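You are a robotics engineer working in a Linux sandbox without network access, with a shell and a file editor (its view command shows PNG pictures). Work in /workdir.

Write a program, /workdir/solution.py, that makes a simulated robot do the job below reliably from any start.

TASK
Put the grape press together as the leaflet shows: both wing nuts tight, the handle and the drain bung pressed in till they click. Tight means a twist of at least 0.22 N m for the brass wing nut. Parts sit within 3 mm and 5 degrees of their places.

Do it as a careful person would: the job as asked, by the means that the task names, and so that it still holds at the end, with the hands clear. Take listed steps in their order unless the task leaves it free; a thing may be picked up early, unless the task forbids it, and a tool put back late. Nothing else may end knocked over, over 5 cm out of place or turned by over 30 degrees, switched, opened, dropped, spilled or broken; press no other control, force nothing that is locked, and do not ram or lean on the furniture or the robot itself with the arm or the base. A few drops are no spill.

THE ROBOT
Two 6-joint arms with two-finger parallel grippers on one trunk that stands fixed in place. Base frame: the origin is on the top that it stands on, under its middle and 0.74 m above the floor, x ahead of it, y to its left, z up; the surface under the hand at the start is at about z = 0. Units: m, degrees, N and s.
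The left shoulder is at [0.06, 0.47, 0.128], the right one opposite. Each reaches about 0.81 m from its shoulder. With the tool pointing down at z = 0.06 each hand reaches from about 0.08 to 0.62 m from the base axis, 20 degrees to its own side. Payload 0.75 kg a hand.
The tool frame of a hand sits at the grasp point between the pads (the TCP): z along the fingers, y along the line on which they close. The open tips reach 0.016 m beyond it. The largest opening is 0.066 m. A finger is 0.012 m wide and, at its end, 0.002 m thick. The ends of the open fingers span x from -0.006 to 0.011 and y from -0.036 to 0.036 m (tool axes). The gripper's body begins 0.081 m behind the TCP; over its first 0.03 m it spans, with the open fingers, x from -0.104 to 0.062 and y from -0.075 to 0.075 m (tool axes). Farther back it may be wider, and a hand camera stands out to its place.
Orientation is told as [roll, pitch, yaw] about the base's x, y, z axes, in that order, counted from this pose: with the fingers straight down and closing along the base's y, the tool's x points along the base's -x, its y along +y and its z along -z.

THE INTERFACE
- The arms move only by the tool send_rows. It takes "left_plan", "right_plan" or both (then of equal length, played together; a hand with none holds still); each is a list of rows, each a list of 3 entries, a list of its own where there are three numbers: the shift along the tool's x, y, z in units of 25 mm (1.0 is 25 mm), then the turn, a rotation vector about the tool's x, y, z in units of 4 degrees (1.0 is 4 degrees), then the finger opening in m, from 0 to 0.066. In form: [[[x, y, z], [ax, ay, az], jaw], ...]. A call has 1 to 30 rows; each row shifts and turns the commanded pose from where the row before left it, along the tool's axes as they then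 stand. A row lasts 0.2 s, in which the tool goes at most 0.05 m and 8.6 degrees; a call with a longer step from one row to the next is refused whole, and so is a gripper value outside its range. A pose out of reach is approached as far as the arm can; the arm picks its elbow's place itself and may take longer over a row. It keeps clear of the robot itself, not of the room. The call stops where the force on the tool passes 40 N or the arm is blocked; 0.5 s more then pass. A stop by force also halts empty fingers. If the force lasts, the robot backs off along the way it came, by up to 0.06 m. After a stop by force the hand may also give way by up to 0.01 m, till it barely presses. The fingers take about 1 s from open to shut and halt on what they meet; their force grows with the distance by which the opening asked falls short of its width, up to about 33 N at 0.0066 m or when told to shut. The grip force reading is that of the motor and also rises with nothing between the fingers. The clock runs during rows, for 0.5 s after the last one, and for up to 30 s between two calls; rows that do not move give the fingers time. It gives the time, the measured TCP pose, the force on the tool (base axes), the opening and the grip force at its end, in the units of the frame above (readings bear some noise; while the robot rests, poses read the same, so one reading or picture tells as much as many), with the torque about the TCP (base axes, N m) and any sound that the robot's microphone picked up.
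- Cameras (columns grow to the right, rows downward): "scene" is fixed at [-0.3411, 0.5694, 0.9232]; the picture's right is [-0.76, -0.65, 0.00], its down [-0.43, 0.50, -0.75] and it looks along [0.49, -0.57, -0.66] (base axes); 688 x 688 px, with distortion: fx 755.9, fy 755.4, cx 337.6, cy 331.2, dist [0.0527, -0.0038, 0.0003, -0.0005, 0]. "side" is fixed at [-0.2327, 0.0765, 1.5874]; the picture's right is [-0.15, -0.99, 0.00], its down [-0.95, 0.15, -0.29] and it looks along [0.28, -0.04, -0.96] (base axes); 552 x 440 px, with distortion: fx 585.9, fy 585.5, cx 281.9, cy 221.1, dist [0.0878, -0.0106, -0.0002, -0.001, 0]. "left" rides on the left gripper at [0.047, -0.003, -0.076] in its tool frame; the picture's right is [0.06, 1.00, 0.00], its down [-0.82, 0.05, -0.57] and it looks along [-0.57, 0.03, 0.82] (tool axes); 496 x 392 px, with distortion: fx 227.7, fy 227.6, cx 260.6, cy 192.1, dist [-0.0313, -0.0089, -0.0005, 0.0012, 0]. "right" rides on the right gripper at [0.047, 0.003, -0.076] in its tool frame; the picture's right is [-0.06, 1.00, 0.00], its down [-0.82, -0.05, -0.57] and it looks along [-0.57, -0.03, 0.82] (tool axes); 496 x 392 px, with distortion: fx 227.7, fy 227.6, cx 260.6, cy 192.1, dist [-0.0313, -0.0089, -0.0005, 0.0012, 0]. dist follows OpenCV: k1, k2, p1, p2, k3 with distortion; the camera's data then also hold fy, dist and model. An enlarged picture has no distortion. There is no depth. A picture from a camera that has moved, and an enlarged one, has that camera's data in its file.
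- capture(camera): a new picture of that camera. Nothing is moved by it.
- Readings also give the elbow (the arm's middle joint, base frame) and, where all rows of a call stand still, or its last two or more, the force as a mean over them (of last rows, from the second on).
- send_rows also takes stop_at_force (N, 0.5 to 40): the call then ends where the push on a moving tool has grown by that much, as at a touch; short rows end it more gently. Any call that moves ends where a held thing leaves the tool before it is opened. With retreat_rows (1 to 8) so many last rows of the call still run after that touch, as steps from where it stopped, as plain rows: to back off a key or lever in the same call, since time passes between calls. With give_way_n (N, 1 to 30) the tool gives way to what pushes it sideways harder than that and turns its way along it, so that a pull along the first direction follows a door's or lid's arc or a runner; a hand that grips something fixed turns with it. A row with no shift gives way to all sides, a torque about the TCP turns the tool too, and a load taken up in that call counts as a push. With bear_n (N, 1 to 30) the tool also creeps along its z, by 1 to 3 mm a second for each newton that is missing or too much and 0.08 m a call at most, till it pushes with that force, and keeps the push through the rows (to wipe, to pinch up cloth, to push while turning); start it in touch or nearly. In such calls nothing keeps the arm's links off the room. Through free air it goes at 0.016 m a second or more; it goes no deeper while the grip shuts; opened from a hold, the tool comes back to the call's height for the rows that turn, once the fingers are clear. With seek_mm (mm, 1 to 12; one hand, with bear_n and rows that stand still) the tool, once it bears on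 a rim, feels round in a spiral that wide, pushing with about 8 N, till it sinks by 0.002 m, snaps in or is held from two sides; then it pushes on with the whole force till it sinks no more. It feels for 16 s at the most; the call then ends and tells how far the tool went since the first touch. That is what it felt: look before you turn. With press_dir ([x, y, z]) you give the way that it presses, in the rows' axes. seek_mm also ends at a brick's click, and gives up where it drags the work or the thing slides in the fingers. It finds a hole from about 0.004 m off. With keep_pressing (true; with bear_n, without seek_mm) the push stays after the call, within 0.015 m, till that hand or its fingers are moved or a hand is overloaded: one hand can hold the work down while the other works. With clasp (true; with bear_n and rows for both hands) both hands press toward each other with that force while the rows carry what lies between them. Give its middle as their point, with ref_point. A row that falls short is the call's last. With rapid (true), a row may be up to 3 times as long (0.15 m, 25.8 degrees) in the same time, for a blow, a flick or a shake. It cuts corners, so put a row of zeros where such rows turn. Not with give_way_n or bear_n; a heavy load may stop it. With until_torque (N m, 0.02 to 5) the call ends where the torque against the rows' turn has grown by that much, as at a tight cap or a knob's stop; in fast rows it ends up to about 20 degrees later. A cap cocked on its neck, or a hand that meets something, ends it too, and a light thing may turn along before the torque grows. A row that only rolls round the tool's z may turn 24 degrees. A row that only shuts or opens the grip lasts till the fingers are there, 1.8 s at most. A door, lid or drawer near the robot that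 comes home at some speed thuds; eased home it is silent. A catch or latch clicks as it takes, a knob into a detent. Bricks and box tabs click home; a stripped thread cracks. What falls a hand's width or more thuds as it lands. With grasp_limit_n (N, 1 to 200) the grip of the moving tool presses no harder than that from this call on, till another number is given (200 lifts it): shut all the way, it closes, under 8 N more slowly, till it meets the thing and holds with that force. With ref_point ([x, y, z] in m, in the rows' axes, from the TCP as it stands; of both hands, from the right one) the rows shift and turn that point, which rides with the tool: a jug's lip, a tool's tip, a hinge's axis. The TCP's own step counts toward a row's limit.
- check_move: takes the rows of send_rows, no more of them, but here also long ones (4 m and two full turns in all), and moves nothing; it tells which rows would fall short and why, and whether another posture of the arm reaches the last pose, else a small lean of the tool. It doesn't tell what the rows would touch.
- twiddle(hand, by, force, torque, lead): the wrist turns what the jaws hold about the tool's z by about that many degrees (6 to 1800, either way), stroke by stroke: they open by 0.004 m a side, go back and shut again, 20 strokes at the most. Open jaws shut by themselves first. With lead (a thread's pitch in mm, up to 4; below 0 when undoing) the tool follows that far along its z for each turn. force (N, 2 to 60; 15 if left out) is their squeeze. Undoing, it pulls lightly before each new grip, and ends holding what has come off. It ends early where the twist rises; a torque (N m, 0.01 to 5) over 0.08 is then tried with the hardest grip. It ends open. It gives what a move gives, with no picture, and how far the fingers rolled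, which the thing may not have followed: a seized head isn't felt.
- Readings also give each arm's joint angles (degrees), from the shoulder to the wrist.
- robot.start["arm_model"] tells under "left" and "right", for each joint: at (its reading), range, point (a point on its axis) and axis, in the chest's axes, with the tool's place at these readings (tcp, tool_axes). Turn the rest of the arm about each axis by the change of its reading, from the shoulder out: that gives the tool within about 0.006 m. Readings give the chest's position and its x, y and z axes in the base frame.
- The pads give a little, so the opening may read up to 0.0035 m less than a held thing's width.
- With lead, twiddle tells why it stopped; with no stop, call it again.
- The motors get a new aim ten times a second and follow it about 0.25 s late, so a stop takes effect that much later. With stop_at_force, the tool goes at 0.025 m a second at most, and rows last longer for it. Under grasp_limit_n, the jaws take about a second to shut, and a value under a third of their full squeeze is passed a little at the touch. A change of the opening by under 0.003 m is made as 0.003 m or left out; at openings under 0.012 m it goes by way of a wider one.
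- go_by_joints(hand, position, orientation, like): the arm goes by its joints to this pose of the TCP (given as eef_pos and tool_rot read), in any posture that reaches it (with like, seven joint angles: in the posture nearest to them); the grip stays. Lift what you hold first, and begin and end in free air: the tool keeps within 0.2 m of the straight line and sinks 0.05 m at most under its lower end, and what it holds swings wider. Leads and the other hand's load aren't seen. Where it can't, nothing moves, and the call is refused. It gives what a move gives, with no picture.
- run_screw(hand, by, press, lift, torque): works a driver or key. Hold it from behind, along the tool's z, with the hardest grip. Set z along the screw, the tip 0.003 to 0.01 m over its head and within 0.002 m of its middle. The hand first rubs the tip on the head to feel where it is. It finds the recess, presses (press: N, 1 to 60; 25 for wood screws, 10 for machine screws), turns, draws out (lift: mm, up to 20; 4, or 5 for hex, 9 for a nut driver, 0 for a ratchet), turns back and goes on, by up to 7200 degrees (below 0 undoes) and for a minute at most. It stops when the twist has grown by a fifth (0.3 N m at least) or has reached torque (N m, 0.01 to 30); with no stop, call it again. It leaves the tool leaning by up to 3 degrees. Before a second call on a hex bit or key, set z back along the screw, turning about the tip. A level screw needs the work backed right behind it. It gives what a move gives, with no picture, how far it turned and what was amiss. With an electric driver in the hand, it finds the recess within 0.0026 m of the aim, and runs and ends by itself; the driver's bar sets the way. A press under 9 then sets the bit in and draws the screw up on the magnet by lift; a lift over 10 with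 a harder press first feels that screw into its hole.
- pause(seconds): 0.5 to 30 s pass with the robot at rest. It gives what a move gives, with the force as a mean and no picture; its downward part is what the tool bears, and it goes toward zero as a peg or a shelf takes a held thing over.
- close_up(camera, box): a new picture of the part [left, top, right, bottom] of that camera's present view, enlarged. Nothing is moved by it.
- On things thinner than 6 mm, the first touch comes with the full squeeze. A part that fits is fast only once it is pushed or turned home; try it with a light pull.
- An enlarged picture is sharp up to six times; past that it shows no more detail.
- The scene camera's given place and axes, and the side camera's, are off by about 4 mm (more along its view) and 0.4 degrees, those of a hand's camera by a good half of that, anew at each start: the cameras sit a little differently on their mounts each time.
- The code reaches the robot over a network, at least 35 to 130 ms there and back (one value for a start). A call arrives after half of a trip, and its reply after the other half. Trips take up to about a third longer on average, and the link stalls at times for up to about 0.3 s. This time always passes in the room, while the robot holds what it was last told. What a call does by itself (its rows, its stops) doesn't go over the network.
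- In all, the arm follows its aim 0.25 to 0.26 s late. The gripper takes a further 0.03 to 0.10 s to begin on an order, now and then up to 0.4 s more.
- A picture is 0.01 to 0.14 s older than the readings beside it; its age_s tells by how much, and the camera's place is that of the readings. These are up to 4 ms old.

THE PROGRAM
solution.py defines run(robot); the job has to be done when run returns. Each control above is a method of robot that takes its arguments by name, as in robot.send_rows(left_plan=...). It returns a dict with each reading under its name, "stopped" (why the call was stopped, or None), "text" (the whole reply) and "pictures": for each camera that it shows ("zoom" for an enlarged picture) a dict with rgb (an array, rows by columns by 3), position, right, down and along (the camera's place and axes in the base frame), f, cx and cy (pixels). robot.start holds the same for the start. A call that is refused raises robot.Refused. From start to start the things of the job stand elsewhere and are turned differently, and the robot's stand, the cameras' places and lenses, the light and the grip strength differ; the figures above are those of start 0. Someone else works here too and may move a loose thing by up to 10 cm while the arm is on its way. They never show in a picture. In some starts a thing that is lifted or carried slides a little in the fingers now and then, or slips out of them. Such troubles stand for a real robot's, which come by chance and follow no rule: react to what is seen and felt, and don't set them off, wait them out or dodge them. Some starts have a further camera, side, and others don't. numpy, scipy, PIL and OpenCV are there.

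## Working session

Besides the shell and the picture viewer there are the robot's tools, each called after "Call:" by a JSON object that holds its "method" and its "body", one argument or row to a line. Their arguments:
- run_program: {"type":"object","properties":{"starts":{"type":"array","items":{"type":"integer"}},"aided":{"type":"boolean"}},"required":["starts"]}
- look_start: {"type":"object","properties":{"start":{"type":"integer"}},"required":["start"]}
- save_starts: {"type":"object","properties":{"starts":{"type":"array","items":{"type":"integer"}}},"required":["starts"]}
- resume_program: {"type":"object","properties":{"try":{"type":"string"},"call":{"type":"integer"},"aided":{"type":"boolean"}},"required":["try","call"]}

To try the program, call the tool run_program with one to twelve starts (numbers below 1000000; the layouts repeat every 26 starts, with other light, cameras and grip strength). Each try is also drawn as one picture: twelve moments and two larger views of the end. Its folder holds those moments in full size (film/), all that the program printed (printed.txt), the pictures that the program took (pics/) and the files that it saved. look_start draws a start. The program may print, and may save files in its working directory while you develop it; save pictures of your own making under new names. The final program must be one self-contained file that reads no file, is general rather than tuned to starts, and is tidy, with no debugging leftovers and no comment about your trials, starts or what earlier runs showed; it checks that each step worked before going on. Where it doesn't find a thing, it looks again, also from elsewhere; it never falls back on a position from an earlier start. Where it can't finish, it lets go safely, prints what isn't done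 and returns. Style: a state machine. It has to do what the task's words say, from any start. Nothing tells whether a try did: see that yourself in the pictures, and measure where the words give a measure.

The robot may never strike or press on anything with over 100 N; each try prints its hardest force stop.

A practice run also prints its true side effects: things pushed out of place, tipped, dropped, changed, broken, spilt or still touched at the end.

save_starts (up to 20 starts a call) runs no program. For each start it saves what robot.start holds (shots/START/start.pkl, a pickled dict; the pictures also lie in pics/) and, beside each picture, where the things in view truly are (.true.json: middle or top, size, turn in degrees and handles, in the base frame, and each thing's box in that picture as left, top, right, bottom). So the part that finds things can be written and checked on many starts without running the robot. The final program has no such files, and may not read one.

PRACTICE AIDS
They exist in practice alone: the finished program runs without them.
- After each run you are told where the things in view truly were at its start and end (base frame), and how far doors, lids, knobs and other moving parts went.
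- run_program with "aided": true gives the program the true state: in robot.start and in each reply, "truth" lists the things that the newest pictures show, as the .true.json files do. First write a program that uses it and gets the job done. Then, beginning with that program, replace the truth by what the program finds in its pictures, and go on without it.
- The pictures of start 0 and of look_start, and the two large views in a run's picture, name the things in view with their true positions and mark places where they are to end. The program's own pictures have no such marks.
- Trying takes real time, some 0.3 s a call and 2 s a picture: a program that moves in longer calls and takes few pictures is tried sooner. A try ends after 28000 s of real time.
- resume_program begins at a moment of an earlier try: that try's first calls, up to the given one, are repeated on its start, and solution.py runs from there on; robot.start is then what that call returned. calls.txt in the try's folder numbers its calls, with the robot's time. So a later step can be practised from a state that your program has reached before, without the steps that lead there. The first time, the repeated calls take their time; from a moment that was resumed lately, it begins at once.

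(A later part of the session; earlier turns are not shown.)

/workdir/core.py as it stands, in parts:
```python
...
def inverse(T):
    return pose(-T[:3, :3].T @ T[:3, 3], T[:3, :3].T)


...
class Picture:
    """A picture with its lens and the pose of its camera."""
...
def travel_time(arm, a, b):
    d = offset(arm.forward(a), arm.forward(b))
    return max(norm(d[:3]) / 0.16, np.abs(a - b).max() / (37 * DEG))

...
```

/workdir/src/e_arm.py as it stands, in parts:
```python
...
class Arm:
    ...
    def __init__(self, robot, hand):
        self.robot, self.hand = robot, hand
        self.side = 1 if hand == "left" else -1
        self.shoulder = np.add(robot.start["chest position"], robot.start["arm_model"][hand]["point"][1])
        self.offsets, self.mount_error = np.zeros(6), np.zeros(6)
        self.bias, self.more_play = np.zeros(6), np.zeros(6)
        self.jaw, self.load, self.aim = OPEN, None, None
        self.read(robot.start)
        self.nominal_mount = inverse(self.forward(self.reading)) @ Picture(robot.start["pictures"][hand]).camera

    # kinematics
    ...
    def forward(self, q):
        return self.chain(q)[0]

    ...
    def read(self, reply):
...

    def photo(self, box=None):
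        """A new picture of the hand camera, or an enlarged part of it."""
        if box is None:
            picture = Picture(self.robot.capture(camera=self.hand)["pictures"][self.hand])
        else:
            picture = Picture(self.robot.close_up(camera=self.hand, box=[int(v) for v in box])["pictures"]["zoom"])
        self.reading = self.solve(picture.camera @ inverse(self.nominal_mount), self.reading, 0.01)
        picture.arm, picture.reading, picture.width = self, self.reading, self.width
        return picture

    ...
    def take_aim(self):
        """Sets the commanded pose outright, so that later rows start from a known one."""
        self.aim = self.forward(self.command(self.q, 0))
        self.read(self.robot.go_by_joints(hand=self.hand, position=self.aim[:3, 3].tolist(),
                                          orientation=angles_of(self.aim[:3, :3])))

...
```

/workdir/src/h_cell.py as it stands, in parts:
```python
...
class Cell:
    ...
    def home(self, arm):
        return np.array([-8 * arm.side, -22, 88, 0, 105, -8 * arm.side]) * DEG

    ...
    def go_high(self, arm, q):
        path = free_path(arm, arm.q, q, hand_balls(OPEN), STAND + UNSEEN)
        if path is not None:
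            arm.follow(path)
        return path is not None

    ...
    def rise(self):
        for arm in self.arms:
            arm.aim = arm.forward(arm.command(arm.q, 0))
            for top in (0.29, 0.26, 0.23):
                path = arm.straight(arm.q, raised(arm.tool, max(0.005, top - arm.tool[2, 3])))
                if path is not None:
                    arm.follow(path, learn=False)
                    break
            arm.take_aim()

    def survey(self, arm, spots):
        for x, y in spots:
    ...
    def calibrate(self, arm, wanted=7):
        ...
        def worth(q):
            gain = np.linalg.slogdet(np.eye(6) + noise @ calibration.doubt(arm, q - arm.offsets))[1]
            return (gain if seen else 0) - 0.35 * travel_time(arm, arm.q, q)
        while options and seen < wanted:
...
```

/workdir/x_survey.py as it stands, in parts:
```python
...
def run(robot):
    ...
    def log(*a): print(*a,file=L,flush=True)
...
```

```bash
cd /workdir && cat build.py dev.py dims.py tools_m.py x_survey.py x_steps.py; ls start0/pics tmp
```

```text
import glob,sys
def text(skip=()):
    return ''.join(open(f).read() for f in sorted(glob.glob('/workdir/src/*.py')) if not any(s in f for s in skip))
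if __name__=='__main__':
    t=text(); open('/workdir/core.py','w').write(t)
    if len(sys.argv)>1:
        extra='' if sys.argv[1]=='final' else open(sys.argv[1]).read()
        open('/workdir/solution.py','w').write(t+extra)
from core import *
from tools_m import montage, load
import pickle
np.set_printoptions(precision=2,suppress=True,linewidth=200)
def overlay(pic,placed,scale=1,blockers=(),gamma=0.75,spacing=3.,crop=None):
    """placed: (mesh, T in camera)"""
    im=(255*(pic.rgb/255.)**gamma).astype(np.uint8)
    if scale!=1: im=cv2.resize(im,None,fx=scale,fy=scale,interpolation=cv2.INTER_CUBIC)
    tri=triangles_in_view(list(placed)+list(blockers)); al=[]
    for m,T in placed:
        o=Outline(pic,m,T,tri,spacing=spacing/scale,limit=4000)
        uv=(pic.pixels(place(T,o.points))+.5)*scale-.5; al.append(uv)
        for u in np.round(uv).astype(int): cv2.circle(im,(int(u[0]),int(u[1])),0,(0,255,255),-1)
    if crop is not None:
        al=np.vstack(al)
        if len(al):
            lo=np.maximum(al.min(0)-crop,0).astype(int); hi=(al.max(0)+crop).astype(int); im=im[lo[1]:hi[1],lo[0]:hi[0]]
    return im
def fitsize(im,s): 
    k=s/max(im.shape[:2]); return cv2.resize(im,None,fx=k,fy=k,interpolation=cv2.INTER_AREA if k<1 else cv2.INTER_CUBIC)
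def fit_dims(maker,d,free,views,sig=(12,8,5,3,2,1.5,1,1),verbose=True,dsig=5.):
    """views: list of [picture, T_world_obj(list), prior sigma(6)]; pose nudge per view"""
    d=dict(d); d0=dict(d); X=[np.zeros(6) for v in views]; nf=len(free)
    for sg in sig:
        m=maker(d); dm=[(maker({**d,k:d[k]+0.05}).corners-m.corners)/0.05 for k in free]
        rows=[]
        for i,(pic,T,pr) in enumerate(views):
            Ci=inverse(pic.camera); Tc=Ci@nudged(T,X[i]); o=Outline(pic,m,Tc,triangles_in_view([(m,Tc)]),limit=1500)
            if len(o)==0: continue
            uv=pic.pixels(place(Tc,o.points)); c,w=edge_candidates(pic,o,uv,int(max(3,2.5*sg)))
            J=np.zeros((len(o),nf+6*len(views)))
            for k in range(nf):
                e=m.edges[o.edge]; dp=dm[k][e[:,0]]*(1-o.share[:,None])+dm[k][e[:,1]]*o.share[:,None]
                J[:,k]=((pic.pixels(place(Tc,o.points+dp*0.01))-uv)*o.normal).sum(1)/0.01
            for k in range(6):
                v=X[i].copy(); v[k]+=1e-5
                J[:,nf+6*i+k]=((pic.pixels(place(Ci@nudged(T,v),o.points))-uv)*o.normal).sum(1)/1e-5
            rows.append((J,c,w))
        J,c,w=(np.concatenate(a) for a in zip(*rows))
        P=np.r_[np.full(nf,1/dsig**2),np.concatenate([1/np.array(v[2])**2 for v in views])]; x0=np.r_[[d[k]-d0[k] for k in free],np.concatenate(X)]
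        dx=np.zeros(len(P))
        for it in range(8):
            r=c-(J@dx)[:,None]; p=w*np.exp(-.5*(r/sg)**2); p/=p.sum(1,keepdims=True)+0.15; W=p.sum(1); t=(p*c).sum(1)
            H=J.T@(J*W[:,None])/(4*sg**2)+np.diag(P); dx=np.linalg.solve(H,J.T@t/(4*sg**2)-P*x0)
        for k,n in enumerate(free): d[n]+=dx[k]
        for i in range(len(views)): X[i]+=dx[nf+6*i:nf+6*i+6]
    sd=np.sqrt(np.diag(np.linalg.inv(H)))
    if verbose: print(', '.join(f'{n}={d[n]:.1f}({sd[k]:.1f})' for k,n in enumerate(free)),' inl %.2f'%W.mean())
    return d,[nudged(v[1],x) for v,x in zip(views,X)]
# parametric models for measuring (mm)
from core import *
def base(d):
    P=[lathe([(d['R'],0),(d['R'],d['hR']),(d['Ri'],d['hR']),(d['Ri'],d['hg']),(60,d['hg']),(60,0)],RED,48,closed=True),
       lathe([(d['R12'],5),(d['R12'],d['h'])],RED,12)]
    for k in range(12):
        P.append(hole(oblong(d['st'],d['sw'],d['h']+.01)+[d['sr'],0,0],RED).moved(R=rot_z((15+30*k)*DEG)))
    P.append(block(d['sp1']-79,d['spw'],d['spz0'],d['sph'],RED).moved((-(d['sp1']+79)/2,0,0)))
    P.append(hole(circle(d['dr'],d['sph']+.01,16)+[-d['dx'],0,0],RED))
    for s in(1,-1):
        P.append(block(d['fw'],d['f1']-70,0,d['fh'],RED,2.).moved((0,s*(d['f1']+70)/2,0)))
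        P.append(lathe([(d['r0'],5),(d['r0'],d['h0'])],RED).moved((0,s*d['py'],0)))
        P.append(lathe([(d['r1'],d['h0']-5),(d['r1'],d['h1'])],STEEL,16).moved((0,s*d['py'],0)))
        P.append(lathe([(d['r2'],d['h1']-5),(d['r2'],d['h2']-1.5),(d['r2']-1.5,d['h2'])],STEEL,16).moved((0,s*d['py'],0)))
    return in_mm(*P)
D={}
D['base']=dict(R=81,Ri=78,hR=22,hg=10,R12=70,h=28,st=13.5,sw=24.5,sr=56.5,sp1=122,spw=32,spz0=0,sph=22,dr=5,dx=103,fw=40,f1=128,fh=10,r0=10,h0=65,r1=6,h1=165,r2=4,h2=195,py=92)
D['base']=dict(R=82,Ri=79.5,hR=22,hg=8,R12=72.7,h=31,st=12.2,sw=23.2,sr=58,sp1=122,spw=32,spz0=0,sph=23,dr=5.1,dx=106,fw=37,f1=131,fh=12,r0=9.6,h0=63,r1=6,h1=162,r2=4.5,h2=190,py=94)
def hoop(d):
    P=[lathe([(d['R'],0),(d['R'],d['h']),(d['Ri'],d['h']),(d['Ri'],0)],BLACK,48,closed=True)]
    for s in(1,-1):
        P.append(block(d['L']-68,d['w'],0,d['he'],BLACK).moved((s*(d['L']+68)/2,0,0)))
        P.append(hole(circle(d['r'],d['he']+.01,16)+[s*d['py'],0,0],BLACK))
    return in_mm(*P)
D['hoop']=dict(R=69.5,Ri=65.5,h=16,he=16,L=108,w=28,r=6.5,py=94)
def top(d):
    return in_mm(lathe([(d['R'],0),(d['R'],d['h']),(d['Ri'],d['h']),(d['Ri'],d['hf']),(65.5,d['hf']),(65.5,0)],TIN,48,closed=True))
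D['top']=dict(R=69.5,h=19,Ri=53,hf=15)
def follower(d):
    return in_mm(lathe([(d['R']-1.5,0),(d['R'],1.5),(d['R'],d['h']-d['c']),(d['R']-d['c'],d['h'])],OAK,48),
      lathe([(d['r'],5),(d['r'],d['H']-d['c2']),(d['r']-d['c2'],d['H'])],OAK),lathe([(d['rs'],80),(d['rs'],d['Hs'])],STEEL))
D['follower']=dict(R=50.5,h=14,c=1.5,r=15,H=83,c2=2,rs=11,Hs=84)
def beam(d):
    P=[block(d['L'],d['w'],d['z0'],d['z1'],RED),lathe([(d['rb'],d['b0']),(d['rb'],d['b1']),(d['rc'],d['b2'])],RED),
       lathe([(d['rs'],0),(d['rs'],d['s1'])],STEEL,16),block(d['sq'],d['sq'],60,d['H'],STEEL,1.)]
    for s in(1,-1): P.append(hole(circle(d['r'],d['z1']+.01,16)+[s*d['py'],0,0],RED))
    return in_mm(*P)
D['beam']=dict(L=220,w=26,z0=35,z1=53,rb=17,b0=31,b1=59,rc=13,b2=63,rs=7,s1=72,sq=11,H=87,r=4.7,py=94)
def rack(d):
    P=[block(d['L'],d['W'],0,d['h'],OAK)]
    for x in(-1,0,1):
        for y in(-.5,.5):
            c=(x*46,y*52,0)
            P+=[block(d['st'],d['sw'],8,d['H'],OAK,1.5).moved(c),block(d['bt'],d['bw'],4,d['bh'],OAK).moved(c)]
    return in_mm(*P)
D['rack']=dict(L=130,W=98,h=8,st=12,sw=23,H=123,bt=28,bw=39,bh=33)
def handle(d):  # x along grips, socket towards -z, origin on the grips' axis
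    P=[block(d['hx'],d['hy'],-d['h0'],d['h1'],BLACK,2.5),block(d['sx'],d['sy'],-d['s0'],-d['h0']+2,BLACK)]
    g=lathe([(d['r0'],8),(d['r1'],d['x1']),(d['r2'],d['x2']),(d['r3'],d['x3'])],OAK,16)
    P+=[g.moved(R=rot_y(90*DEG)),g.moved(R=rot_y(-90*DEG)),hole(oblong(d['q'],d['q'],d['s0']+.01),BLACK).moved(R=rot_x(math.pi))]
    return in_mm(*P)
D['handle']=dict(hx=24,hy=24,h0=10,h1=10,sx=22,sy=22,s0=25,r0=7,r1=9,x1=35,r2=8,x2=50,r3=5,x3=55,q=11)
def nut(d):
    P=[lathe([(d['R'],0),(d['R'],d['h']),(d['Rt'],d['ht'])],BRASS),hole(circle(d['r'],d['ht']+.01,12),BRASS)]
    for s in(1,-1):
        pr=[(7,d['z0']),(d['x1'],d['z1']),(d['x2'],d['z2']),(d['x3'],d['z3']),(d['x4'],d['z3']),(7,d['z5'])]
        P.append(loft([np.array([(x,-z,-d['t']/2) for x,z in pr])[::-1],np.array([(x,-z,d['t']/2) for x,z in pr])[::-1]],BRASS).moved(R=rot_z(0 if s>0 else math.pi)@rot_x(-90*DEG)))
    return in_mm(*P)
D['nut']=dict(R=9.5,h=10,Rt=7,ht=12,r=4.2,z0=3,x1=15,z1=7,x2=20,z2=16,x3=19,z3=25,x4=13,z5=12,t=4.5)
def bung(d): # z along the axis, origin at the shoulder
    return in_mm(lathe([(d['R'],0),(d['R'],d['h']-d['c']),(d['R']-d['c'],d['h'])],OAK),lathe([(d['r']-1,-d['l']),(d['r'],-d['l']+1.5),(d['r'],2)],OAK,16))
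D['bung']=dict(R=9,h=20,c=1.5,r=5,l=12)
def cradle(d):
    P=[block(d['L'],d['W'],0,d['h'],OAK)]
    for s in(1,-1):
        P.append(block(d['t'],d['w'],3,d['H'],OAK).moved((s*d['x'],0,0)))
        for u in(1,-1): P.append(block(d['t'],d['lw'],d['H']-3,d['H2'],OAK).moved((s*d['x'],u*(d['w']-d['lw'])/2,0)))
    return in_mm(*P)
D['cradle']=dict(L=164,W=52,h=6,t=20,w=44,H=48,x=66,lw=8,H2=54)
D['base']=dict(R=81.5,Ri=79,hR=21,hg=8,R12=72.8,h=31,st=12.1,sw=23.2,sr=58,sp1=122,spw=32,spz0=0,sph=22.5,dr=5.1,dx=106,fw=37,f1=130.6,fh=14,r0=9.7,h0=62.8,r1=6,h1=160,r2=4,h2=189,py=94)
import pickle, numpy as np, cv2
def load(i): return pickle.load(open(f'/workdir/shots/{i}/start.pkl','rb'))
def montage(ims,cols,name):
    h=max(i.shape[0] for i in ims); w=max(i.shape[1] for i in ims)
    rows=(len(ims)+cols-1)//cols
    M=np.zeros((rows*h,cols*w,3),np.uint8)
    for k,im in enumerate(ims):
        r,c=divmod(k,cols); M[r*h:r*h+im.shape[0],c*w:c*w+im.shape[1]]=im
    cv2.imwrite(name,M[...,::-1])
def proj(p,P):
    P=np.asarray(P,float); d=P-np.asarray(p['position'])
    x=d@np.asarray(p['right']); y=d@np.asarray(p['down']); z=d@np.asarray(p['along'])
    x=x/z;y=y/z
    if 'dist' in p:
        k1,k2,p1,p2,k3=p['dist']; r2=x*x+y*y; s=1+k1*r2+k2*r2*r2
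        x,y=x*s+2*p1*x*y+p2*(r2+2*x*x), y*s+p1*(r2+2*y*y)+2*p2*x*y
    return np.stack([p['f']*x+p['cx'],p.get('fy',p['f'])*y+p['cy']],-1)
def ortho(p,z=0.0,xr=(0.72,-0.1),yr=(0.72,-0.72),res=0.002):
    xs=np.arange(xr[0],xr[1],-res); ys=np.arange(yr[0],yr[1],-res)
    X,Y=np.meshgrid(xs,ys,indexing='ij'); uv=proj(p,np.stack([X,Y,np.full_like(X,z)],-1)).astype(np.float32)
    return cv2.remap(p['rgb'],uv[...,0],uv[...,1],cv2.INTER_CUBIC)

import pickle,time
np.set_printoptions(precision=2,suppress=True,linewidth=200)
def raw(p): return dict(rgb=p.rgb,f=p.f[0],fy=p.f[1],cx=p.centre[0],cy=p.centre[1],camera=p.camera,hand=p.arm.hand if p.arm else None,reading=p.reading,width=p.width,**({} if p.dist is None else dict(dist=p.dist)))
def run(robot):
    L=open('log.txt','w')
    def log(*a): print(*a,file=L,flush=True)
    f0=Arm.follow; moves=[]
    def follow(self,path,*a,**k):
        q0=self.q
        f0(self,path,*a,**k)
        e=offset(self.forward(path[-1]),self.tool)
        moves.append((self.hand,q0,path[-1],self.q,self.bias.copy(),self.more_play.copy()))
        log(self.hand[0],'t',self.reply['t'],'dq',(path[-1]-q0)/DEG,'miss',(self.q-path[-1])/DEG,'mm',e[:3]*1e3)
    Arm.follow=follow
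    c=Cell(robot); c.rise(); log('risen')
    for arm in c.arms:
        if arm is c.arms[0]: c.go_high(c.arms[1],c.home(c.arms[1]))
        c.survey(arm,SURVEY_SPOTS); c.go_high(arm,c.home(arm))
    c.pictures+=[c.fixed_photo(n) for n in c.fixed_cameras]
    t=time.process_time(); f=c.find_base(); log('base',f.T[:3,3],f.share,time.process_time()-t)
    for arm in c.arms:
        n=c.calibrate(arm); log('cal',n,arm.offsets/DEG,arm.mount_error*np.repeat([1e3,1/DEG],3),c.calibration.base[:3,3]*1e3,yaw_of(c.calibration.base)/DEG)
        rng=np.random.default_rng(0)
        for k in range(4):
            T=shifted(arm.tool,rng.normal(0,1,3)*[.002,.002,.001]); log('settle',arm.settle(T,tolerance=.3*MM)*1e3)
        q=arm.q; arm.read(robot.pause(seconds=2.)); log('creep',offset(arm.forward(q),arm.tool)[:3]*1e3)
        c.go_high(arm,c.home(arm)); log('bias',arm.bias/DEG,arm.more_play/DEG)
    pickle.dump(dict(pics=[raw(p) for p in c.pictures],x=c.calibration.x,base=c.calibration.base,moves=moves,start={k:v for k,v in robot.start.items()}),open('survey.pkl','wb'))

import pickle,time
def run(robot):
    c=Cell(robot); c.rise(); arm=c.arms[0]
    out=[]
    robot.go_by_joints(hand='left',position=[.42,.47,.28],orientation=[0,0,0]); robot.pause(seconds=3.)
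    Z=[[0,0,0],[0,0,0],OPEN]
    def row(d=(0,0,0),w=(0,0,0)): return [[v/25 for v in d],[v/4 for v in w],OPEN]
    def go(tag,rows):
        r=robot.send_rows(left_plan=rows); arm.read(r)
        out.append((tag,r['t'],arm.reading.copy(),r['left_eef_pos'],r['left_tool_rot'],r['left_force']))
    go('0',[Z])
    for sg in (1,-1):
        for k in range(20): go('rz%d'%sg,[row(w=(0,0,.1*sg))])
    for a in (3,3,3,2,2.5,4,5): go('rzrep',[row(w=(0,0,-a)),Z,row(w=(0,0,a)),Z,Z])
    for k in range(20): go('rzback',[row(w=(0,0,-3)),Z,row(w=(0,0,3.1)),Z,Z])
    for k in range(16): go('y',[row(d=(0,-10,0)),Z,row(d=(0,10.2,0)),Z,Z])
    for k in range(14): go('ry',[row(w=(0,-3,0)),Z,row(w=(0,3.1,0)),Z,Z])
    pickle.dump(out,open('steps.pkl','wb'))
start0/pics:
000_left.json
000_left.png
000_right.json
000_right.png
000_scene.json
000_scene.png
000_side.json
000_side.png

tmp:
a.png
an1.py
an2.py
b.png
c1.py
cams.pkl
corr.pkl
f1.py
f2.py
f3.py
g1.py
g2.py
g3.py
g4.py
h1.py
h1p.py
m0.png
m12.png
m18.png
m24.png
m6.png
s0.png
s1.py
s14.png
t1.py
```

View /workdir/start0/pics/000_scene.png

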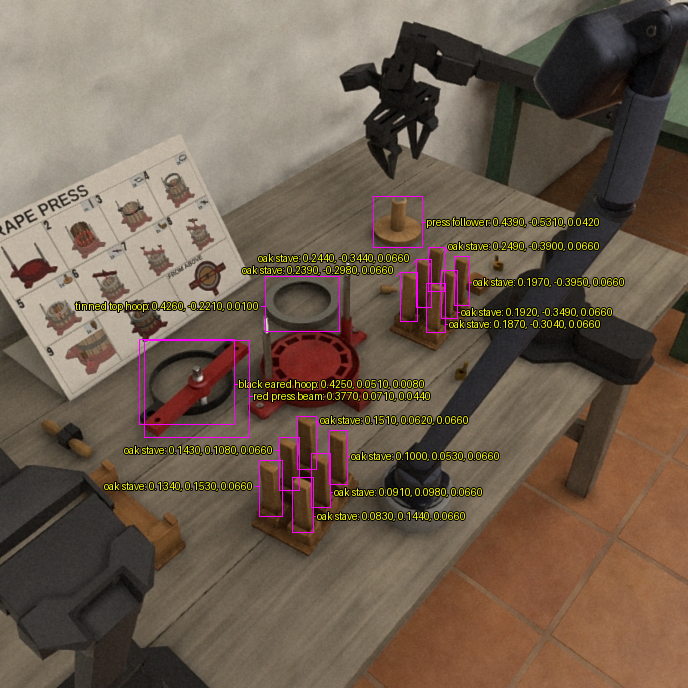

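```bash
cd /workdir && python3 - <<'E'
import re
p='src/e_arm.py'; s=open(p).read()
s=s.replace('''        self.read(robot.start)
        self.nominal_mount = inverse(self.forward(self.reading)) @ Picture(robot.start["pictures"][hand]).camera
''','''        self.read(robot.start)
        self.nominal_mount = None
''')
s=s.replace('''    def photo(self, box=None):''','''    def read_mount(self):
        self.read(self.robot.pause(seconds=3.0))
        picture = Picture(self.robot.capture(camera=self.hand)["pictures"][self.hand])
        self.nominal_mount = inverse(self.forward(self.reading)) @ picture.camera

    def photo(self, box=None):''')
open(p,'w').write(s)
p='src/h_cell.py'; s=open(p).read()
s=s.replace('''            arm.take_aim()
''','''            arm.take_aim()
            arm.read_mount()
''')
s=s.replace("return (gain if seen else 0) - 0.35 * travel_time(arm, arm.q, q)","time = travel_time(arm, arm.q, q)\n            return (gain if seen else 0) - 0.35 * time - 0.05 * time ** 2")
open(p,'w').write(s)
p='x_survey.py'; s=open(p).read()
a=s.index("        rng=np.random.default_rng(0)"); b=s.index("        c.go_high(arm,c.home(arm)); log('bias'")
s=s[:a]+s[b:]
s=s.replace("moves=moves,","moves=moves,mounts=[a.nominal_mount for a in c.arms],")
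s=s.replace("def run(robot):\n","def run(robot):\n    import os,sys; print(os.getcwd(),os.path.exists('/workdir/runs/008_start0/survey.pkl'),os.cpu_count(),sys.version[:6],np.__version__,cv2.__version__)\n")
open(p,'w').write(s)
E
python3 build.py x_survey.py
```

```text
(no output)
```

Call:
{"method": "run_program", "body": {
  "starts": [2,3,5,6,7,9,12,14,16,19,22,23]
}}

```text
start 2: the program ran to its end; ended at 123 s after 68 calls; force stops 0; side effects: none; picture: runs/012_start2/film.png
truly, at the start (base frame, m): oak stave middle [0.171, 0.124, 0.066], turned -59.0 degrees; oak stave middle [0.216, 0.151, 0.066], turned -59.0 degrees; oak stave middle [0.194, 0.084, 0.066], turned -59.0 degrees; oak stave middle [0.239, 0.111, 0.066], turned -59.0 degrees; oak stave middle [0.218, 0.045, 0.066], turned -59.0 degrees; oak stave middle [0.263, 0.072, 0.066], turned -59.0 degrees; oak stave middle [0.221, -0.333, 0.066], turned -90.0 degrees; oak stave middle [0.273, -0.334, 0.066], turned -90.0 degrees; oak stave middle [0.221, -0.379, 0.066], turned -90.0 degrees; oak stave middle [0.273, -0.38, 0.066], turned -90.0 degrees; oak stave middle [0.221, -0.425, 0.066], turned -90.0 degrees; oak stave middle [0.273, -0.426, 0.066], turned -90.0 degrees; black eared hoop middle [0.397, 0.106, 0.008], turned -90.0 degrees; tinned top hoop middle [0.402, -0.251, 0.01], turned 6.0 degrees; press follower middle [0.396, -0.452, 0.042], turned 98.0 degrees; red press beam middle [0.529, 0.338, 0.044], turned -65.0 degrees
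truly, at the end (base frame, m): oak stave middle [0.171, 0.124, 0.066], turned -59.0 degrees; oak stave middle [0.216, 0.151, 0.066], turned -59.0 degrees; oak stave middle [0.194, 0.084, 0.066], turned -59.0 degrees; oak stave middle [0.239, 0.111, 0.066], turned -59.0 degrees; oak stave middle [0.218, 0.045, 0.066], turned -59.0 degrees; oak stave middle [0.263, 0.072, 0.066], turned -59.0 degrees; oak stave middle [0.221, -0.333, 0.066], turned -90.0 degrees; oak stave middle [0.273, -0.334, 0.066], turned -90.0 degrees; oak stave middle [0.221, -0.379, 0.066], turned -90.0 degrees; oak stave middle [0.273, -0.38, 0.066], turned -90.0 degrees; oak stave middle [0.221, -0.425, 0.066], turned -90.0 degrees; oak stave middle [0.273, -0.426, 0.066], turned -90.0 degrees; black eared hoop middle [0.397, 0.106, 0.008], turned -90.0 degrees; tinned top hoop middle [0.402, -0.251, 0.01], turned 6.0 degrees; press follower middle [0.396, -0.452, 0.042], turned 98.0 degrees; red press beam middle [0.529, 0.338, 0.044], turned -65.0 degrees
/workdir/runs/012_start2 True 2 3.13.1 2.3.5 4.12.0

start 3: the program ran to its end; ended at 130 s after 67 calls; force stops 0; side effects: none; picture: runs/012_start3/film.png
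truly, at the start (base frame, m): oak stave middle [0.1, 0.126, 0.066], turned -87.0 degrees; oak stave middle [0.152, 0.129, 0.066], turned -87.0 degrees; oak stave middle [0.103, 0.08, 0.066], turned -87.0 degrees; oak stave middle [0.154, 0.083, 0.066], turned -87.0 degrees; oak stave middle [0.105, 0.034, 0.066], turned -87.0 degrees; oak stave middle [0.157, 0.037, 0.066], turned -87.0 degrees; oak stave middle [0.217, -0.283, 0.066], turned -90.0 degrees; oak stave middle [0.269, -0.283, 0.066], turned -90.0 degrees; oak stave middle [0.217, -0.329, 0.066], turned -90.0 degrees; oak stave middle [0.269, -0.329, 0.066], turned -90.0 degrees; oak stave middle [0.217, -0.375, 0.066], turned -90.0 degrees; oak stave middle [0.269, -0.375, 0.066], turned -90.0 degrees; black eared hoop middle [0.413, 0.118, 0.008], turned -92.0 degrees; tinned top hoop middle [0.403, -0.277, 0.01], turned -145.0 degrees; press follower middle [0.547, -0.471, 0.042], turned -140.0 degrees; red press beam middle [0.218, -0.048, 0.044], turned -7.0 degrees
truly, at the end (base frame, m): oak stave middle [0.1, 0.126, 0.066], turned -87.0 degrees; oak stave middle [0.152, 0.129, 0.066], turned -87.0 degrees; oak stave middle [0.103, 0.08, 0.066], turned -87.0 degrees; oak stave middle [0.154, 0.083, 0.066], turned -87.0 degrees; oak stave middle [0.105, 0.034, 0.066], turned -87.0 degrees; oak stave middle [0.157, 0.037, 0.066], turned -87.0 degrees; oak stave middle [0.217, -0.283, 0.066], turned -90.0 degrees; oak stave middle [0.269, -0.283, 0.066], turned -90.0 degrees; oak stave middle [0.217, -0.329, 0.066], turned -90.0 degrees; oak stave middle [0.269, -0.329, 0.066], turned -90.0 degrees; oak stave middle [0.217, -0.375, 0.066], turned -90.0 degrees; oak stave middle [0.269,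 -0.375, 0.066], turned -90.0 degrees; black eared hoop middle [0.413, 0.118, 0.008], turned -92.0 degrees; tinned top hoop middle [0.403, -0.277, 0.01], turned -145.0 degrees; press follower middle [0.547, -0.471, 0.042], turned -140.0 degrees; red press beam middle [0.218, -0.048, 0.044], turned -7.0 degrees
/workdir/runs/012_start3 True 2 3.13.1 2.3.5 4.12.0

start 5: the program ran to its end; ended at 121 s after 67 calls; force stops 0; side effects: none; picture: runs/012_start5/film.png
truly, at the start (base frame, m): oak stave middle [0.153, 0.087, 0.066], turned -77.0 degrees; oak stave middle [0.203, 0.098, 0.066], turned -77.0 degrees; oak stave middle [0.163, 0.042, 0.066], turned -77.0 degrees; oak stave middle [0.213, 0.053, 0.066], turned -77.0 degrees; oak stave middle [0.173, -0.003, 0.066], turned -77.0 degrees; oak stave middle [0.223, 0.008, 0.066], turned -77.0 degrees; oak stave middle [0.113, -0.206, 0.066], turned -76.0 degrees; oak stave middle [0.163, -0.194, 0.066], turned -76.0 degrees; oak stave middle [0.124, -0.251, 0.066], turned -76.0 degrees; oak stave middle [0.174, -0.238, 0.066], turned -76.0 degrees; oak stave middle [0.134, -0.295, 0.066], turned -76.0 degrees; oak stave middle [0.185, -0.283, 0.066], turned -76.0 degrees; black eared hoop middle [0.416, 0.011, 0.008], turned -96.0 degrees; tinned top hoop middle [0.367, -0.323, 0.01], turned -56.0 degrees; press follower middle [0.461, -0.523, 0.042], turned 69.0 degrees; red press beam middle [0.336, 0.325, 0.056], turned -22.0 degrees
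truly, at the end (base frame, m): oak stave middle [0.153, 0.087, 0.066], turned -77.0 degrees; oak stave middle [0.203, 0.098, 0.066], turned -77.0 degrees; oak stave middle [0.163, 0.042, 0.066], turned -77.0 degrees; oak stave middle [0.213, 0.053, 0.066], turned -77.0 degrees; oak stave middle [0.173, -0.003, 0.066], turned -77.0 degrees; oak stave middle [0.223, 0.008, 0.066], turned -77.0 degrees; oak stave middle [0.113, -0.206, 0.066], turned -76.0 degrees; oak stave middle [0.163, -0.194, 0.066], turned -76.0 degrees; oak stave middle [0.124, -0.251, 0.066], turned -76.0 degrees; oak stave middle [0.174, -0.238, 0.066], turned -76.0 degrees; oak stave middle [0.134, -0.295, 0.066], turned -76.0 degrees; oak stave middle [0.185, -0.283, 0.066], turned -76.0 degrees; black eared hoop middle [0.416, 0.011, 0.008], turned -96.0 degrees; tinned top hoop middle [0.367, -0.323, 0.01], turned -56.0 degrees; press follower middle [0.461, -0.523, 0.042], turned 69.0 degrees; red press beam middle [0.336, 0.325, 0.056], turned -22.0 degrees
/workdir/runs/012_start5 True 2 3.13.1 2.3.5 4.12.0

start 6: the program ran to its end; ended at 136 s after 70 calls; force stops 0; side effects: none; picture: runs/012_start6/film.png
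truly, at the start (base frame, m): oak stave middle [0.113, 0.135, 0.066], turned -99.0 degrees; oak stave middle [0.164, 0.127, 0.066], turned -99.0 degrees; oak stave middle [0.106, 0.089, 0.066], turned -99.0 degrees; oak stave middle [0.157, 0.081, 0.066], turned -99.0 degrees; oak stave middle [0.099, 0.044, 0.066], turned -99.0 degrees; oak stave middle [0.151, 0.036, 0.066], turned -99.0 degrees; oak stave middle [0.088, -0.236, 0.066], turned -83.0 degrees; oak stave middle [0.14, -0.229, 0.066], turned -83.0 degrees; oak stave middle [0.094, -0.281, 0.066], turned -83.0 degrees; oak stave middle [0.146, -0.275, 0.066], turned -83.0 degrees; oak stave middle [0.1, -0.327, 0.066], turned -83.0 degrees; oak stave middle [0.152, -0.32, 0.066], turned -83.0 degrees; black eared hoop middle [0.395, 0.02, 0.008], turned -66.0 degrees; tinned top hoop middle [0.411, -0.361, 0.01], turned -90.0 degrees; press follower middle [0.114, -0.675, 0.042], turned 160.0 degrees; red press beam middle [0.2, 0.241, 0.056], turned -1.0 degrees
truly, at the end (base frame, m): oak stave middle [0.113, 0.135, 0.066], turned -99.0 degrees; oak stave middle [0.164, 0.127, 0.066], turned -99.0 degrees; oak stave middle [0.106, 0.089, 0.066], turned -99.0 degrees; oak stave middle [0.157, 0.081, 0.066], turned -99.0 degrees; oak stave middle [0.099, 0.044, 0.066], turned -99.0 degrees; oak stave middle [0.151, 0.036, 0.066], turned -99.0 degrees; oak stave middle [0.088, -0.236, 0.066], turned -83.0 degrees; oak stave middle [0.14, -0.229, 0.066], turned -83.0 degrees; oak stave middle [0.094, -0.281, 0.066], turned -83.0 degrees; oak stave middle [0.146, -0.275, 0.066], turned -83.0 degrees; oak stave middle [0.1, -0.327, 0.066], turned -83.0 degrees; oak stave middle [0.152, -0.32,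 0.066], turned -83.0 degrees; black eared hoop middle [0.395, 0.02, 0.008], turned -66.0 degrees; tinned top hoop middle [0.411, -0.361, 0.01], turned -90.0 degrees; press follower middle [0.114, -0.675, 0.042], turned 160.0 degrees; red press beam middle [0.2, 0.241, 0.056], turned -1.0 degrees
/workdir/runs/012_start6 True 2 3.13.1 2.3.5 4.12.0

start 7: the program ran to its end; ended at 122 s after 67 calls; force stops 0; side effects: none; picture: runs/012_start7/film.png
truly, at the start (base frame, m): oak stave middle [0.234, 0.266, 0.066], turned -93.0 degrees; oak stave middle [0.286, 0.264, 0.066], turned -93.0 degrees; oak stave middle [0.232, 0.22, 0.066], turned -93.0 degrees; oak stave middle [0.284, 0.218, 0.066], turned -93.0 degrees; oak stave middle [0.23, 0.174, 0.066], turned -93.0 degrees; oak stave middle [0.282, 0.172, 0.066], turned -93.0 degrees; oak stave middle [0.134, -0.135, 0.066], turned -121.0 degrees; oak stave middle [0.179, -0.162, 0.066], turned -121.0 degrees; oak stave middle [0.111, -0.175, 0.066], turned -121.0 degrees; oak stave middle [0.155, -0.202, 0.066], turned -121.0 degrees; oak stave middle [0.087, -0.215, 0.066], turned -121.0 degrees; oak stave middle [0.132, -0.241, 0.066], turned -121.0 degrees; black eared hoop middle [0.395, 0.165, 0.008], turned -90.0 degrees; tinned top hoop middle [0.335, -0.287, 0.01], turned -79.0 degrees; press follower middle [0.528, -0.386, 0.042], turned 101.0 degrees; red press beam middle [0.145, 0.112, 0.044], turned -101.0 degrees
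truly, at the end (base frame, m): oak stave middle [0.234, 0.266, 0.066], turned -93.0 degrees; oak stave middle [0.286, 0.264, 0.066], turned -93.0 degrees; oak stave middle [0.232, 0.22, 0.066], turned -93.0 degrees; oak stave middle [0.284, 0.218, 0.066], turned -93.0 degrees; oak stave middle [0.23, 0.174, 0.066], turned -93.0 degrees; oak stave middle [0.282, 0.172, 0.066], turned -93.0 degrees; oak stave middle [0.134, -0.135, 0.066], turned -121.0 degrees; oak stave middle [0.179, -0.162, 0.066], turned -121.0 degrees; oak stave middle [0.111, -0.175, 0.066], turned -121.0 degrees; oak stave middle [0.155, -0.202, 0.066], turned -121.0 degrees; oak stave middle [0.087, -0.215, 0.066], turned -121.0 degrees; oak stave middle [0.132, -0.241, 0.066], turned -121.0 degrees; black eared hoop middle [0.395, 0.165, 0.008], turned -90.0 degrees; tinned top hoop middle [0.335, -0.287, 0.01], turned -79.0 degrees; press follower middle [0.528, -0.386, 0.042], turned 101.0 degrees; red press beam middle [0.145, 0.112, 0.044], turned -101.0 degrees
/workdir/runs/012_start7 True 2 3.13.1 2.3.5 4.12.0

start 9: the program ran to its end; ended at 125 s after 68 calls; force stops 0; side effects: none; picture: runs/012_start9/film.png
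truly, at the start (base frame, m): oak stave middle [0.211, 0.38, 0.066], turned -128.0 degrees; oak stave middle [0.252, 0.348, 0.066], turned -128.0 degrees; oak stave middle [0.183, 0.344, 0.066], turned -128.0 degrees; oak stave middle [0.224, 0.312, 0.066], turned -128.0 degrees; oak stave middle [0.154, 0.308, 0.066], turned -128.0 degrees; oak stave middle [0.195, 0.276, 0.066], turned -128.0 degrees; oak stave middle [0.231, -0.091, 0.066], turned -85.0 degrees; oak stave middle [0.283, -0.087, 0.066], turned -85.0 degrees; oak stave middle [0.235, -0.137, 0.066], turned -85.0 degrees; oak stave middle [0.287, -0.133, 0.066], turned -85.0 degrees; oak stave middle [0.239, -0.183, 0.066], turned -85.0 degrees; oak stave middle [0.291, -0.179, 0.066], turned -85.0 degrees; black eared hoop middle [0.398, 0.295, 0.008], turned 84.0 degrees; tinned top hoop middle [0.432, -0.198, 0.01], turned 178.0 degrees; press follower middle [0.483, -0.352, 0.042], turned -107.0 degrees; red press beam middle [0.396, 0.468, 0.044], turned -89.0 degrees
truly, at the end (base frame, m): oak stave middle [0.211, 0.38, 0.066], turned -128.0 degrees; oak stave middle [0.252, 0.348, 0.066], turned -128.0 degrees; oak stave middle [0.183, 0.344, 0.066], turned -128.0 degrees; oak stave middle [0.224, 0.312, 0.066], turned -128.0 degrees; oak stave middle [0.154, 0.308, 0.066], turned -128.0 degrees; oak stave middle [0.195, 0.276, 0.066], turned -128.0 degrees; oak stave middle [0.231, -0.091, 0.066], turned -85.0 degrees; oak stave middle [0.283, -0.087, 0.066], turned -85.0 degrees; oak stave middle [0.235, -0.137, 0.066], turned -85.0 degrees; oak stave middle [0.287, -0.133, 0.066], turned -85.0 degrees; oak stave middle [0.239, -0.183, 0.066], turned -85.0 degrees; oak stave middle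 [0.291, -0.179, 0.066], turned -85.0 degrees; black eared hoop middle [0.398, 0.295, 0.008], turned 84.0 degrees; tinned top hoop middle [0.432, -0.198, 0.01], turned 178.0 degrees; press follower middle [0.483, -0.352, 0.042], turned -107.0 degrees; red press beam middle [0.396, 0.468, 0.044], turned -89.0 degrees
/workdir/runs/012_start9 True 2 3.13.1 2.3.5 4.12.0

start 12: the program ran to its end; ended at 125 s after 68 calls; force stops 0; side effects: none; picture: runs/012_start12/film.png
truly, at the start (base frame, m): oak stave middle [0.184, 0.194, 0.066], turned -102.0 degrees; oak stave middle [0.235, 0.183, 0.066], turned -102.0 degrees; oak stave middle [0.174, 0.149, 0.066], turned -102.0 degrees; oak stave middle [0.225, 0.138, 0.066], turned -102.0 degrees; oak stave middle [0.165, 0.104, 0.066], turned -102.0 degrees; oak stave middle [0.216, 0.093, 0.066], turned -102.0 degrees; oak stave middle [0.172, -0.209, 0.066], turned -85.0 degrees; oak stave middle [0.224, -0.204, 0.066], turned -85.0 degrees; oak stave middle [0.176, -0.255, 0.066], turned -85.0 degrees; oak stave middle [0.228, -0.25, 0.066], turned -85.0 degrees; oak stave middle [0.18, -0.301, 0.066], turned -85.0 degrees; oak stave middle [0.232, -0.296, 0.066], turned -85.0 degrees; black eared hoop middle [0.406, 0.079, 0.008], turned -91.0 degrees; tinned top hoop middle [0.403, -0.221, 0.01], turned -91.0 degrees; press follower middle [0.488, -0.379, 0.042], turned -109.0 degrees; red press beam middle [0.352, 0.099, 0.044], turned -84.0 degrees
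truly, at the end (base frame, m): oak stave middle [0.184, 0.194, 0.066], turned -102.0 degrees; oak stave middle [0.235, 0.183, 0.066], turned -102.0 degrees; oak stave middle [0.174, 0.149, 0.066], turned -102.0 degrees; oak stave middle [0.225, 0.138, 0.066], turned -102.0 degrees; oak stave middle [0.165, 0.104, 0.066], turned -102.0 degrees; oak stave middle [0.216, 0.093, 0.066], turned -102.0 degrees; oak stave middle [0.172, -0.209, 0.066], turned -85.0 degrees; oak stave middle [0.224, -0.204, 0.066], turned -85.0 degrees; oak stave middle [0.176, -0.255, 0.066], turned -85.0 degrees; oak stave middle [0.228, -0.25, 0.066], turned -85.0 degrees; oak stave middle [0.18, -0.301, 0.066], turned -85.0 degrees; oak stave middle [0.232, -0.296, 0.066], turned -85.0 degrees; black eared hoop middle [0.406, 0.079, 0.008], turned -91.0 degrees; tinned top hoop middle [0.403, -0.221, 0.01], turned -91.0 degrees; press follower middle [0.488, -0.379, 0.042], turned -109.0 degrees; red press beam middle [0.352, 0.099, 0.044], turned -84.0 degrees
/workdir/runs/012_start12 True 2 3.13.1 2.3.5 4.12.0

start 14: the program ran to its end; ended at 122 s after 67 calls; force stops 0; side effects: none; picture: runs/012_start14/film.png
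truly, at the start (base frame, m): oak stave middle [0.125, 0.185, 0.066], turned -114.0 degrees; oak stave middle [0.172, 0.164, 0.066], turned -114.0 degrees; oak stave middle [0.106, 0.143, 0.066], turned -114.0 degrees; oak stave middle [0.153, 0.122, 0.066], turned -114.0 degrees; oak stave middle [0.087, 0.101, 0.066], turned -114.0 degrees; oak stave middle [0.134, 0.08, 0.066], turned -114.0 degrees; oak stave middle [0.21, -0.172, 0.066], turned -110.0 degrees; oak stave middle [0.259, -0.19, 0.066], turned -110.0 degrees; oak stave middle [0.194, -0.215, 0.066], turned -110.0 degrees; oak stave middle [0.243, -0.233, 0.066], turned -110.0 degrees; oak stave middle [0.178, -0.259, 0.066], turned -110.0 degrees; oak stave middle [0.227, -0.276, 0.066], turned -110.0 degrees; black eared hoop middle [0.395, 0.215, 0.008], turned -90.0 degrees; tinned top hoop middle [0.434, -0.188, 0.01], turned -1.0 degrees; press follower middle [0.407, -0.439, 0.042], turned 76.0 degrees; red press beam middle [0.355, 0.115, 0.044], turned -74.0 degrees
truly, at the end (base frame, m): oak stave middle [0.125, 0.185, 0.066], turned -114.0 degrees; oak stave middle [0.172, 0.164, 0.066], turned -114.0 degrees; oak stave middle [0.106, 0.143, 0.066], turned -114.0 degrees; oak stave middle [0.153, 0.122, 0.066], turned -114.0 degrees; oak stave middle [0.087, 0.101, 0.066], turned -114.0 degrees; oak stave middle [0.134, 0.08, 0.066], turned -114.0 degrees; oak stave middle [0.21, -0.172, 0.066], turned -110.0 degrees; oak stave middle [0.259, -0.19, 0.066], turned -110.0 degrees; oak stave middle [0.194, -0.215, 0.066], turned -110.0 degrees; oak stave middle [0.243, -0.233, 0.066], turned -110.0 degrees; oak stave middle [0.178, -0.259, 0.066], turned -110.0 degrees; oak stave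 middle [0.227, -0.276, 0.066], turned -110.0 degrees; black eared hoop middle [0.395, 0.215, 0.008], turned -90.0 degrees; tinned top hoop middle [0.434, -0.188, 0.01], turned -1.0 degrees; press follower middle [0.407, -0.439, 0.042], turned 76.0 degrees; red press beam middle [0.355, 0.115, 0.044], turned -74.0 degrees
/workdir/runs/012_start14 True 2 3.13.1 2.3.5 4.12.0

start 16: the program ran to its end; ended at 122 s after 68 calls; force stops 0; side effects: none; picture: runs/012_start16/film.png
truly, at the start (base frame, m): oak stave middle [0.179, 0.321, 0.066], turned -106.0 degrees; oak stave middle [0.229, 0.307, 0.066], turned -106.0 degrees; oak stave middle [0.166, 0.277, 0.066], turned -106.0 degrees; oak stave middle [0.216, 0.262, 0.066], turned -106.0 degrees; oak stave middle [0.153, 0.233, 0.066], turned -106.0 degrees; oak stave middle [0.203, 0.218, 0.066], turned -106.0 degrees; oak stave middle [0.246, -0.1, 0.066], turned -129.0 degrees; oak stave middle [0.286, -0.133, 0.066], turned -129.0 degrees; oak stave middle [0.217, -0.136, 0.066], turned -129.0 degrees; oak stave middle [0.257, -0.169, 0.066], turned -129.0 degrees; oak stave middle [0.188, -0.171, 0.066], turned -129.0 degrees; oak stave middle [0.228, -0.204, 0.066], turned -129.0 degrees; black eared hoop middle [0.402, 0.25, 0.008], turned 106.0 degrees; tinned top hoop middle [0.428, -0.059, 0.01], turned -94.0 degrees; press follower middle [0.429, -0.213, 0.042], turned -88.0 degrees; red press beam middle [0.475, 0.536, 0.044], turned -87.0 degrees
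truly, at the end (base frame, m): oak stave middle [0.179, 0.321, 0.066], turned -106.0 degrees; oak stave middle [0.229, 0.307, 0.066], turned -106.0 degrees; oak stave middle [0.166, 0.277, 0.066], turned -106.0 degrees; oak stave middle [0.216, 0.262, 0.066], turned -106.0 degrees; oak stave middle [0.153, 0.233, 0.066], turned -106.0 degrees; oak stave middle [0.203, 0.218, 0.066], turned -106.0 degrees; oak stave middle [0.246, -0.1, 0.066], turned -129.0 degrees; oak stave middle [0.286, -0.133, 0.066], turned -129.0 degrees; oak stave middle [0.217, -0.136, 0.066], turned -129.0 degrees; oak stave middle [0.257, -0.169, 0.066], turned -129.0 degrees; oak stave middle [0.188, -0.171, 0.066], turned -129.0 degrees; oak stave middle [0.228, -0.204, 0.066], turned -129.0 degrees; black eared hoop middle [0.402, 0.25, 0.008], turned 106.0 degrees; tinned top hoop middle [0.428, -0.059, 0.01], turned -94.0 degrees; press follower middle [0.429, -0.213, 0.042], turned -88.0 degrees; red press beam middle [0.475, 0.536, 0.044], turned -87.0 degrees
/workdir/runs/012_start16 True 2 3.13.1 2.3.5 4.12.0

start 19: the program ran to its end; ended at 119 s after 68 calls; force stops 0; side effects: none; picture: runs/012_start19/film.png
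truly, at the start (base frame, m): oak stave middle [0.176, 0.321, 0.066], turned -115.0 degrees; oak stave middle [0.223, 0.299, 0.066], turned -115.0 degrees; oak stave middle [0.156, 0.279, 0.066], turned -115.0 degrees; oak stave middle [0.203, 0.257, 0.066], turned -115.0 degrees; oak stave middle [0.137, 0.238, 0.066], turned -115.0 degrees; oak stave middle [0.184, 0.215, 0.066], turned -115.0 degrees; oak stave middle [0.178, -0.082, 0.066], turned -104.0 degrees; oak stave middle [0.228, -0.094, 0.066], turned -104.0 degrees; oak stave middle [0.167, -0.126, 0.066], turned -104.0 degrees; oak stave middle [0.217, -0.139, 0.066], turned -104.0 degrees; oak stave middle [0.156, -0.171, 0.066], turned -104.0 degrees; oak stave middle [0.207, -0.183, 0.066], turned -104.0 degrees; black eared hoop middle [0.419, 0.257, 0.008], turned 86.0 degrees; tinned top hoop middle [0.355, -0.163, 0.01], turned -84.0 degrees; press follower middle [0.335, -0.331, 0.042], turned 84.0 degrees; red press beam middle [0.487, 0.424, 0.044], turned -176.0 degrees
truly, at the end (base frame, m): oak stave middle [0.176, 0.321, 0.066], turned -115.0 degrees; oak stave middle [0.223, 0.299, 0.066], turned -115.0 degrees; oak stave middle [0.156, 0.279, 0.066], turned -115.0 degrees; oak stave middle [0.203, 0.257, 0.066], turned -115.0 degrees; oak stave middle [0.137, 0.238, 0.066], turned -115.0 degrees; oak stave middle [0.184, 0.215, 0.066], turned -115.0 degrees; oak stave middle [0.178, -0.082, 0.066], turned -104.0 degrees; oak stave middle [0.228, -0.094, 0.066], turned -104.0 degrees; oak stave middle [0.167, -0.126, 0.066], turned -104.0 degrees; oak stave middle [0.217, -0.139, 0.066], turned -104.0 degrees; oak stave middle [0.156, -0.171, 0.066], turned -104.0 degrees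; oak stave middle [0.207, -0.183, 0.066], turned -104.0 degrees; black eared hoop middle [0.419, 0.257, 0.008], turned 86.0 degrees; tinned top hoop middle [0.355, -0.163, 0.01], turned -84.0 degrees; press follower middle [0.335, -0.331, 0.042], turned 84.0 degrees; red press beam middle [0.487, 0.424, 0.044], turned -176.0 degrees
/workdir/runs/012_start19 True 2 3.13.1 2.3.5 4.12.0

start 22: the program ran to its end; ended at 122 s after 67 calls; force stops 0; side effects: none; picture: runs/012_start22/film.png
truly, at the start (base frame, m): oak stave middle [0.127, 0.321, 0.066], turned -79.0 degrees; oak stave middle [0.178, 0.332, 0.066], turned -79.0 degrees; oak stave middle [0.137, 0.276, 0.066], turned -79.0 degrees; oak stave middle [0.188, 0.287, 0.066], turned -79.0 degrees; oak stave middle [0.146, 0.231, 0.066], turned -79.0 degrees; oak stave middle [0.197, 0.241, 0.066], turned -79.0 degrees; oak stave middle [0.227, -0.115, 0.066], turned -86.0 degrees; oak stave middle [0.279, -0.112, 0.066], turned -86.0 degrees; oak stave middle [0.23, -0.161, 0.066], turned -86.0 degrees; oak stave middle [0.282, -0.158, 0.066], turned -86.0 degrees; oak stave middle [0.233, -0.207, 0.066], turned -86.0 degrees; oak stave middle [0.285, -0.203, 0.066], turned -86.0 degrees; black eared hoop middle [0.412, 0.221, 0.008], turned -96.0 degrees; tinned top hoop middle [0.422, -0.086, 0.01], turned 13.0 degrees; press follower middle [0.496, -0.343, 0.042], turned -57.0 degrees; red press beam middle [0.43, 0.23, 0.044], turned -98.0 degrees
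truly, at the end (base frame, m): oak stave middle [0.127, 0.321, 0.066], turned -79.0 degrees; oak stave middle [0.178, 0.332, 0.066], turned -79.0 degrees; oak stave middle [0.137, 0.276, 0.066], turned -79.0 degrees; oak stave middle [0.188, 0.287, 0.066], turned -79.0 degrees; oak stave middle [0.146, 0.231, 0.066], turned -79.0 degrees; oak stave middle [0.197, 0.241, 0.066], turned -79.0 degrees; oak stave middle [0.227, -0.115, 0.066], turned -86.0 degrees; oak stave middle [0.279, -0.112, 0.066], turned -86.0 degrees; oak stave middle [0.23, -0.161, 0.066], turned -86.0 degrees; oak stave middle [0.282, -0.158, 0.066], turned -86.0 degrees; oak stave middle [0.233, -0.207, 0.066], turned -86.0 degrees; oak stave middle [0.285, -0.203, 0.066], turned -86.0 degrees; black eared hoop middle [0.412, 0.221, 0.008], turned -96.0 degrees; tinned top hoop middle [0.422, -0.086, 0.01], turned 13.0 degrees; press follower middle [0.496, -0.343, 0.042], turned -57.0 degrees; red press beam middle [0.43, 0.23, 0.044], turned -98.0 degrees
/workdir/runs/012_start22 True 2 3.13.1 2.3.5 4.12.0

start 23: the program ran to its end; ended at 121 s after 68 calls; force stops 0; side effects: none; picture: runs/012_start23/film.png
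truly, at the start (base frame, m): oak stave middle [0.166, 0.351, 0.066], turned -98.0 degrees; oak stave middle [0.217, 0.343, 0.066], turned -98.0 degrees; oak stave middle [0.16, 0.305, 0.066], turned -98.0 degrees; oak stave middle [0.211, 0.298, 0.066], turned -98.0 degrees; oak stave middle [0.153, 0.259, 0.066], turned -98.0 degrees; oak stave middle [0.205, 0.252, 0.066], turned -98.0 degrees; oak stave middle [0.099, -0.082, 0.066], turned -87.0 degrees; oak stave middle [0.151, -0.079, 0.066], turned -87.0 degrees; oak stave middle [0.101, -0.127, 0.066], turned -87.0 degrees; oak stave middle [0.153, -0.125, 0.066], turned -87.0 degrees; oak stave middle [0.104, -0.173, 0.066], turned -87.0 degrees; oak stave middle [0.156, -0.171, 0.066], turned -87.0 degrees; black eared hoop middle [0.421, 0.278, 0.008], turned -83.0 degrees; tinned top hoop middle [0.436, -0.105, 0.01], turned -97.0 degrees; press follower middle [0.468, -0.281, 0.042], turned -35.0 degrees; red press beam middle [0.491, 0.456, 0.044], turned -91.0 degrees
truly, at the end (base frame, m): oak stave middle [0.166, 0.351, 0.066], turned -98.0 degrees; oak stave middle [0.217, 0.343, 0.066], turned -98.0 degrees; oak stave middle [0.16, 0.305, 0.066], turned -98.0 degrees; oak stave middle [0.211, 0.298, 0.066], turned -98.0 degrees; oak stave middle [0.153, 0.259, 0.066], turned -98.0 degrees; oak stave middle [0.205, 0.252, 0.066], turned -98.0 degrees; oak stave middle [0.099, -0.082, 0.066], turned -87.0 degrees; oak stave middle [0.151, -0.079, 0.066], turned -87.0 degrees; oak stave middle [0.101, -0.127, 0.066], turned -87.0 degrees; oak stave middle [0.153, -0.125, 0.066], turned -87.0 degrees; oak stave middle [0.104, -0.173, 0.066], turned -87.0 degrees; oak stave middle [0.156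, -0.171, 0.066], turned -87.0 degrees; black eared hoop middle [0.421, 0.278, 0.008], turned -83.0 degrees; tinned top hoop middle [0.436, -0.105, 0.01], turned -97.0 degrees; press follower middle [0.468, -0.281, 0.042], turned -35.0 degrees; red press beam middle [0.491, 0.456, 0.044], turned -91.0 degrees
/workdir/runs/012_start23 True 2 3.13.1 2.3.5 4.12.0
```

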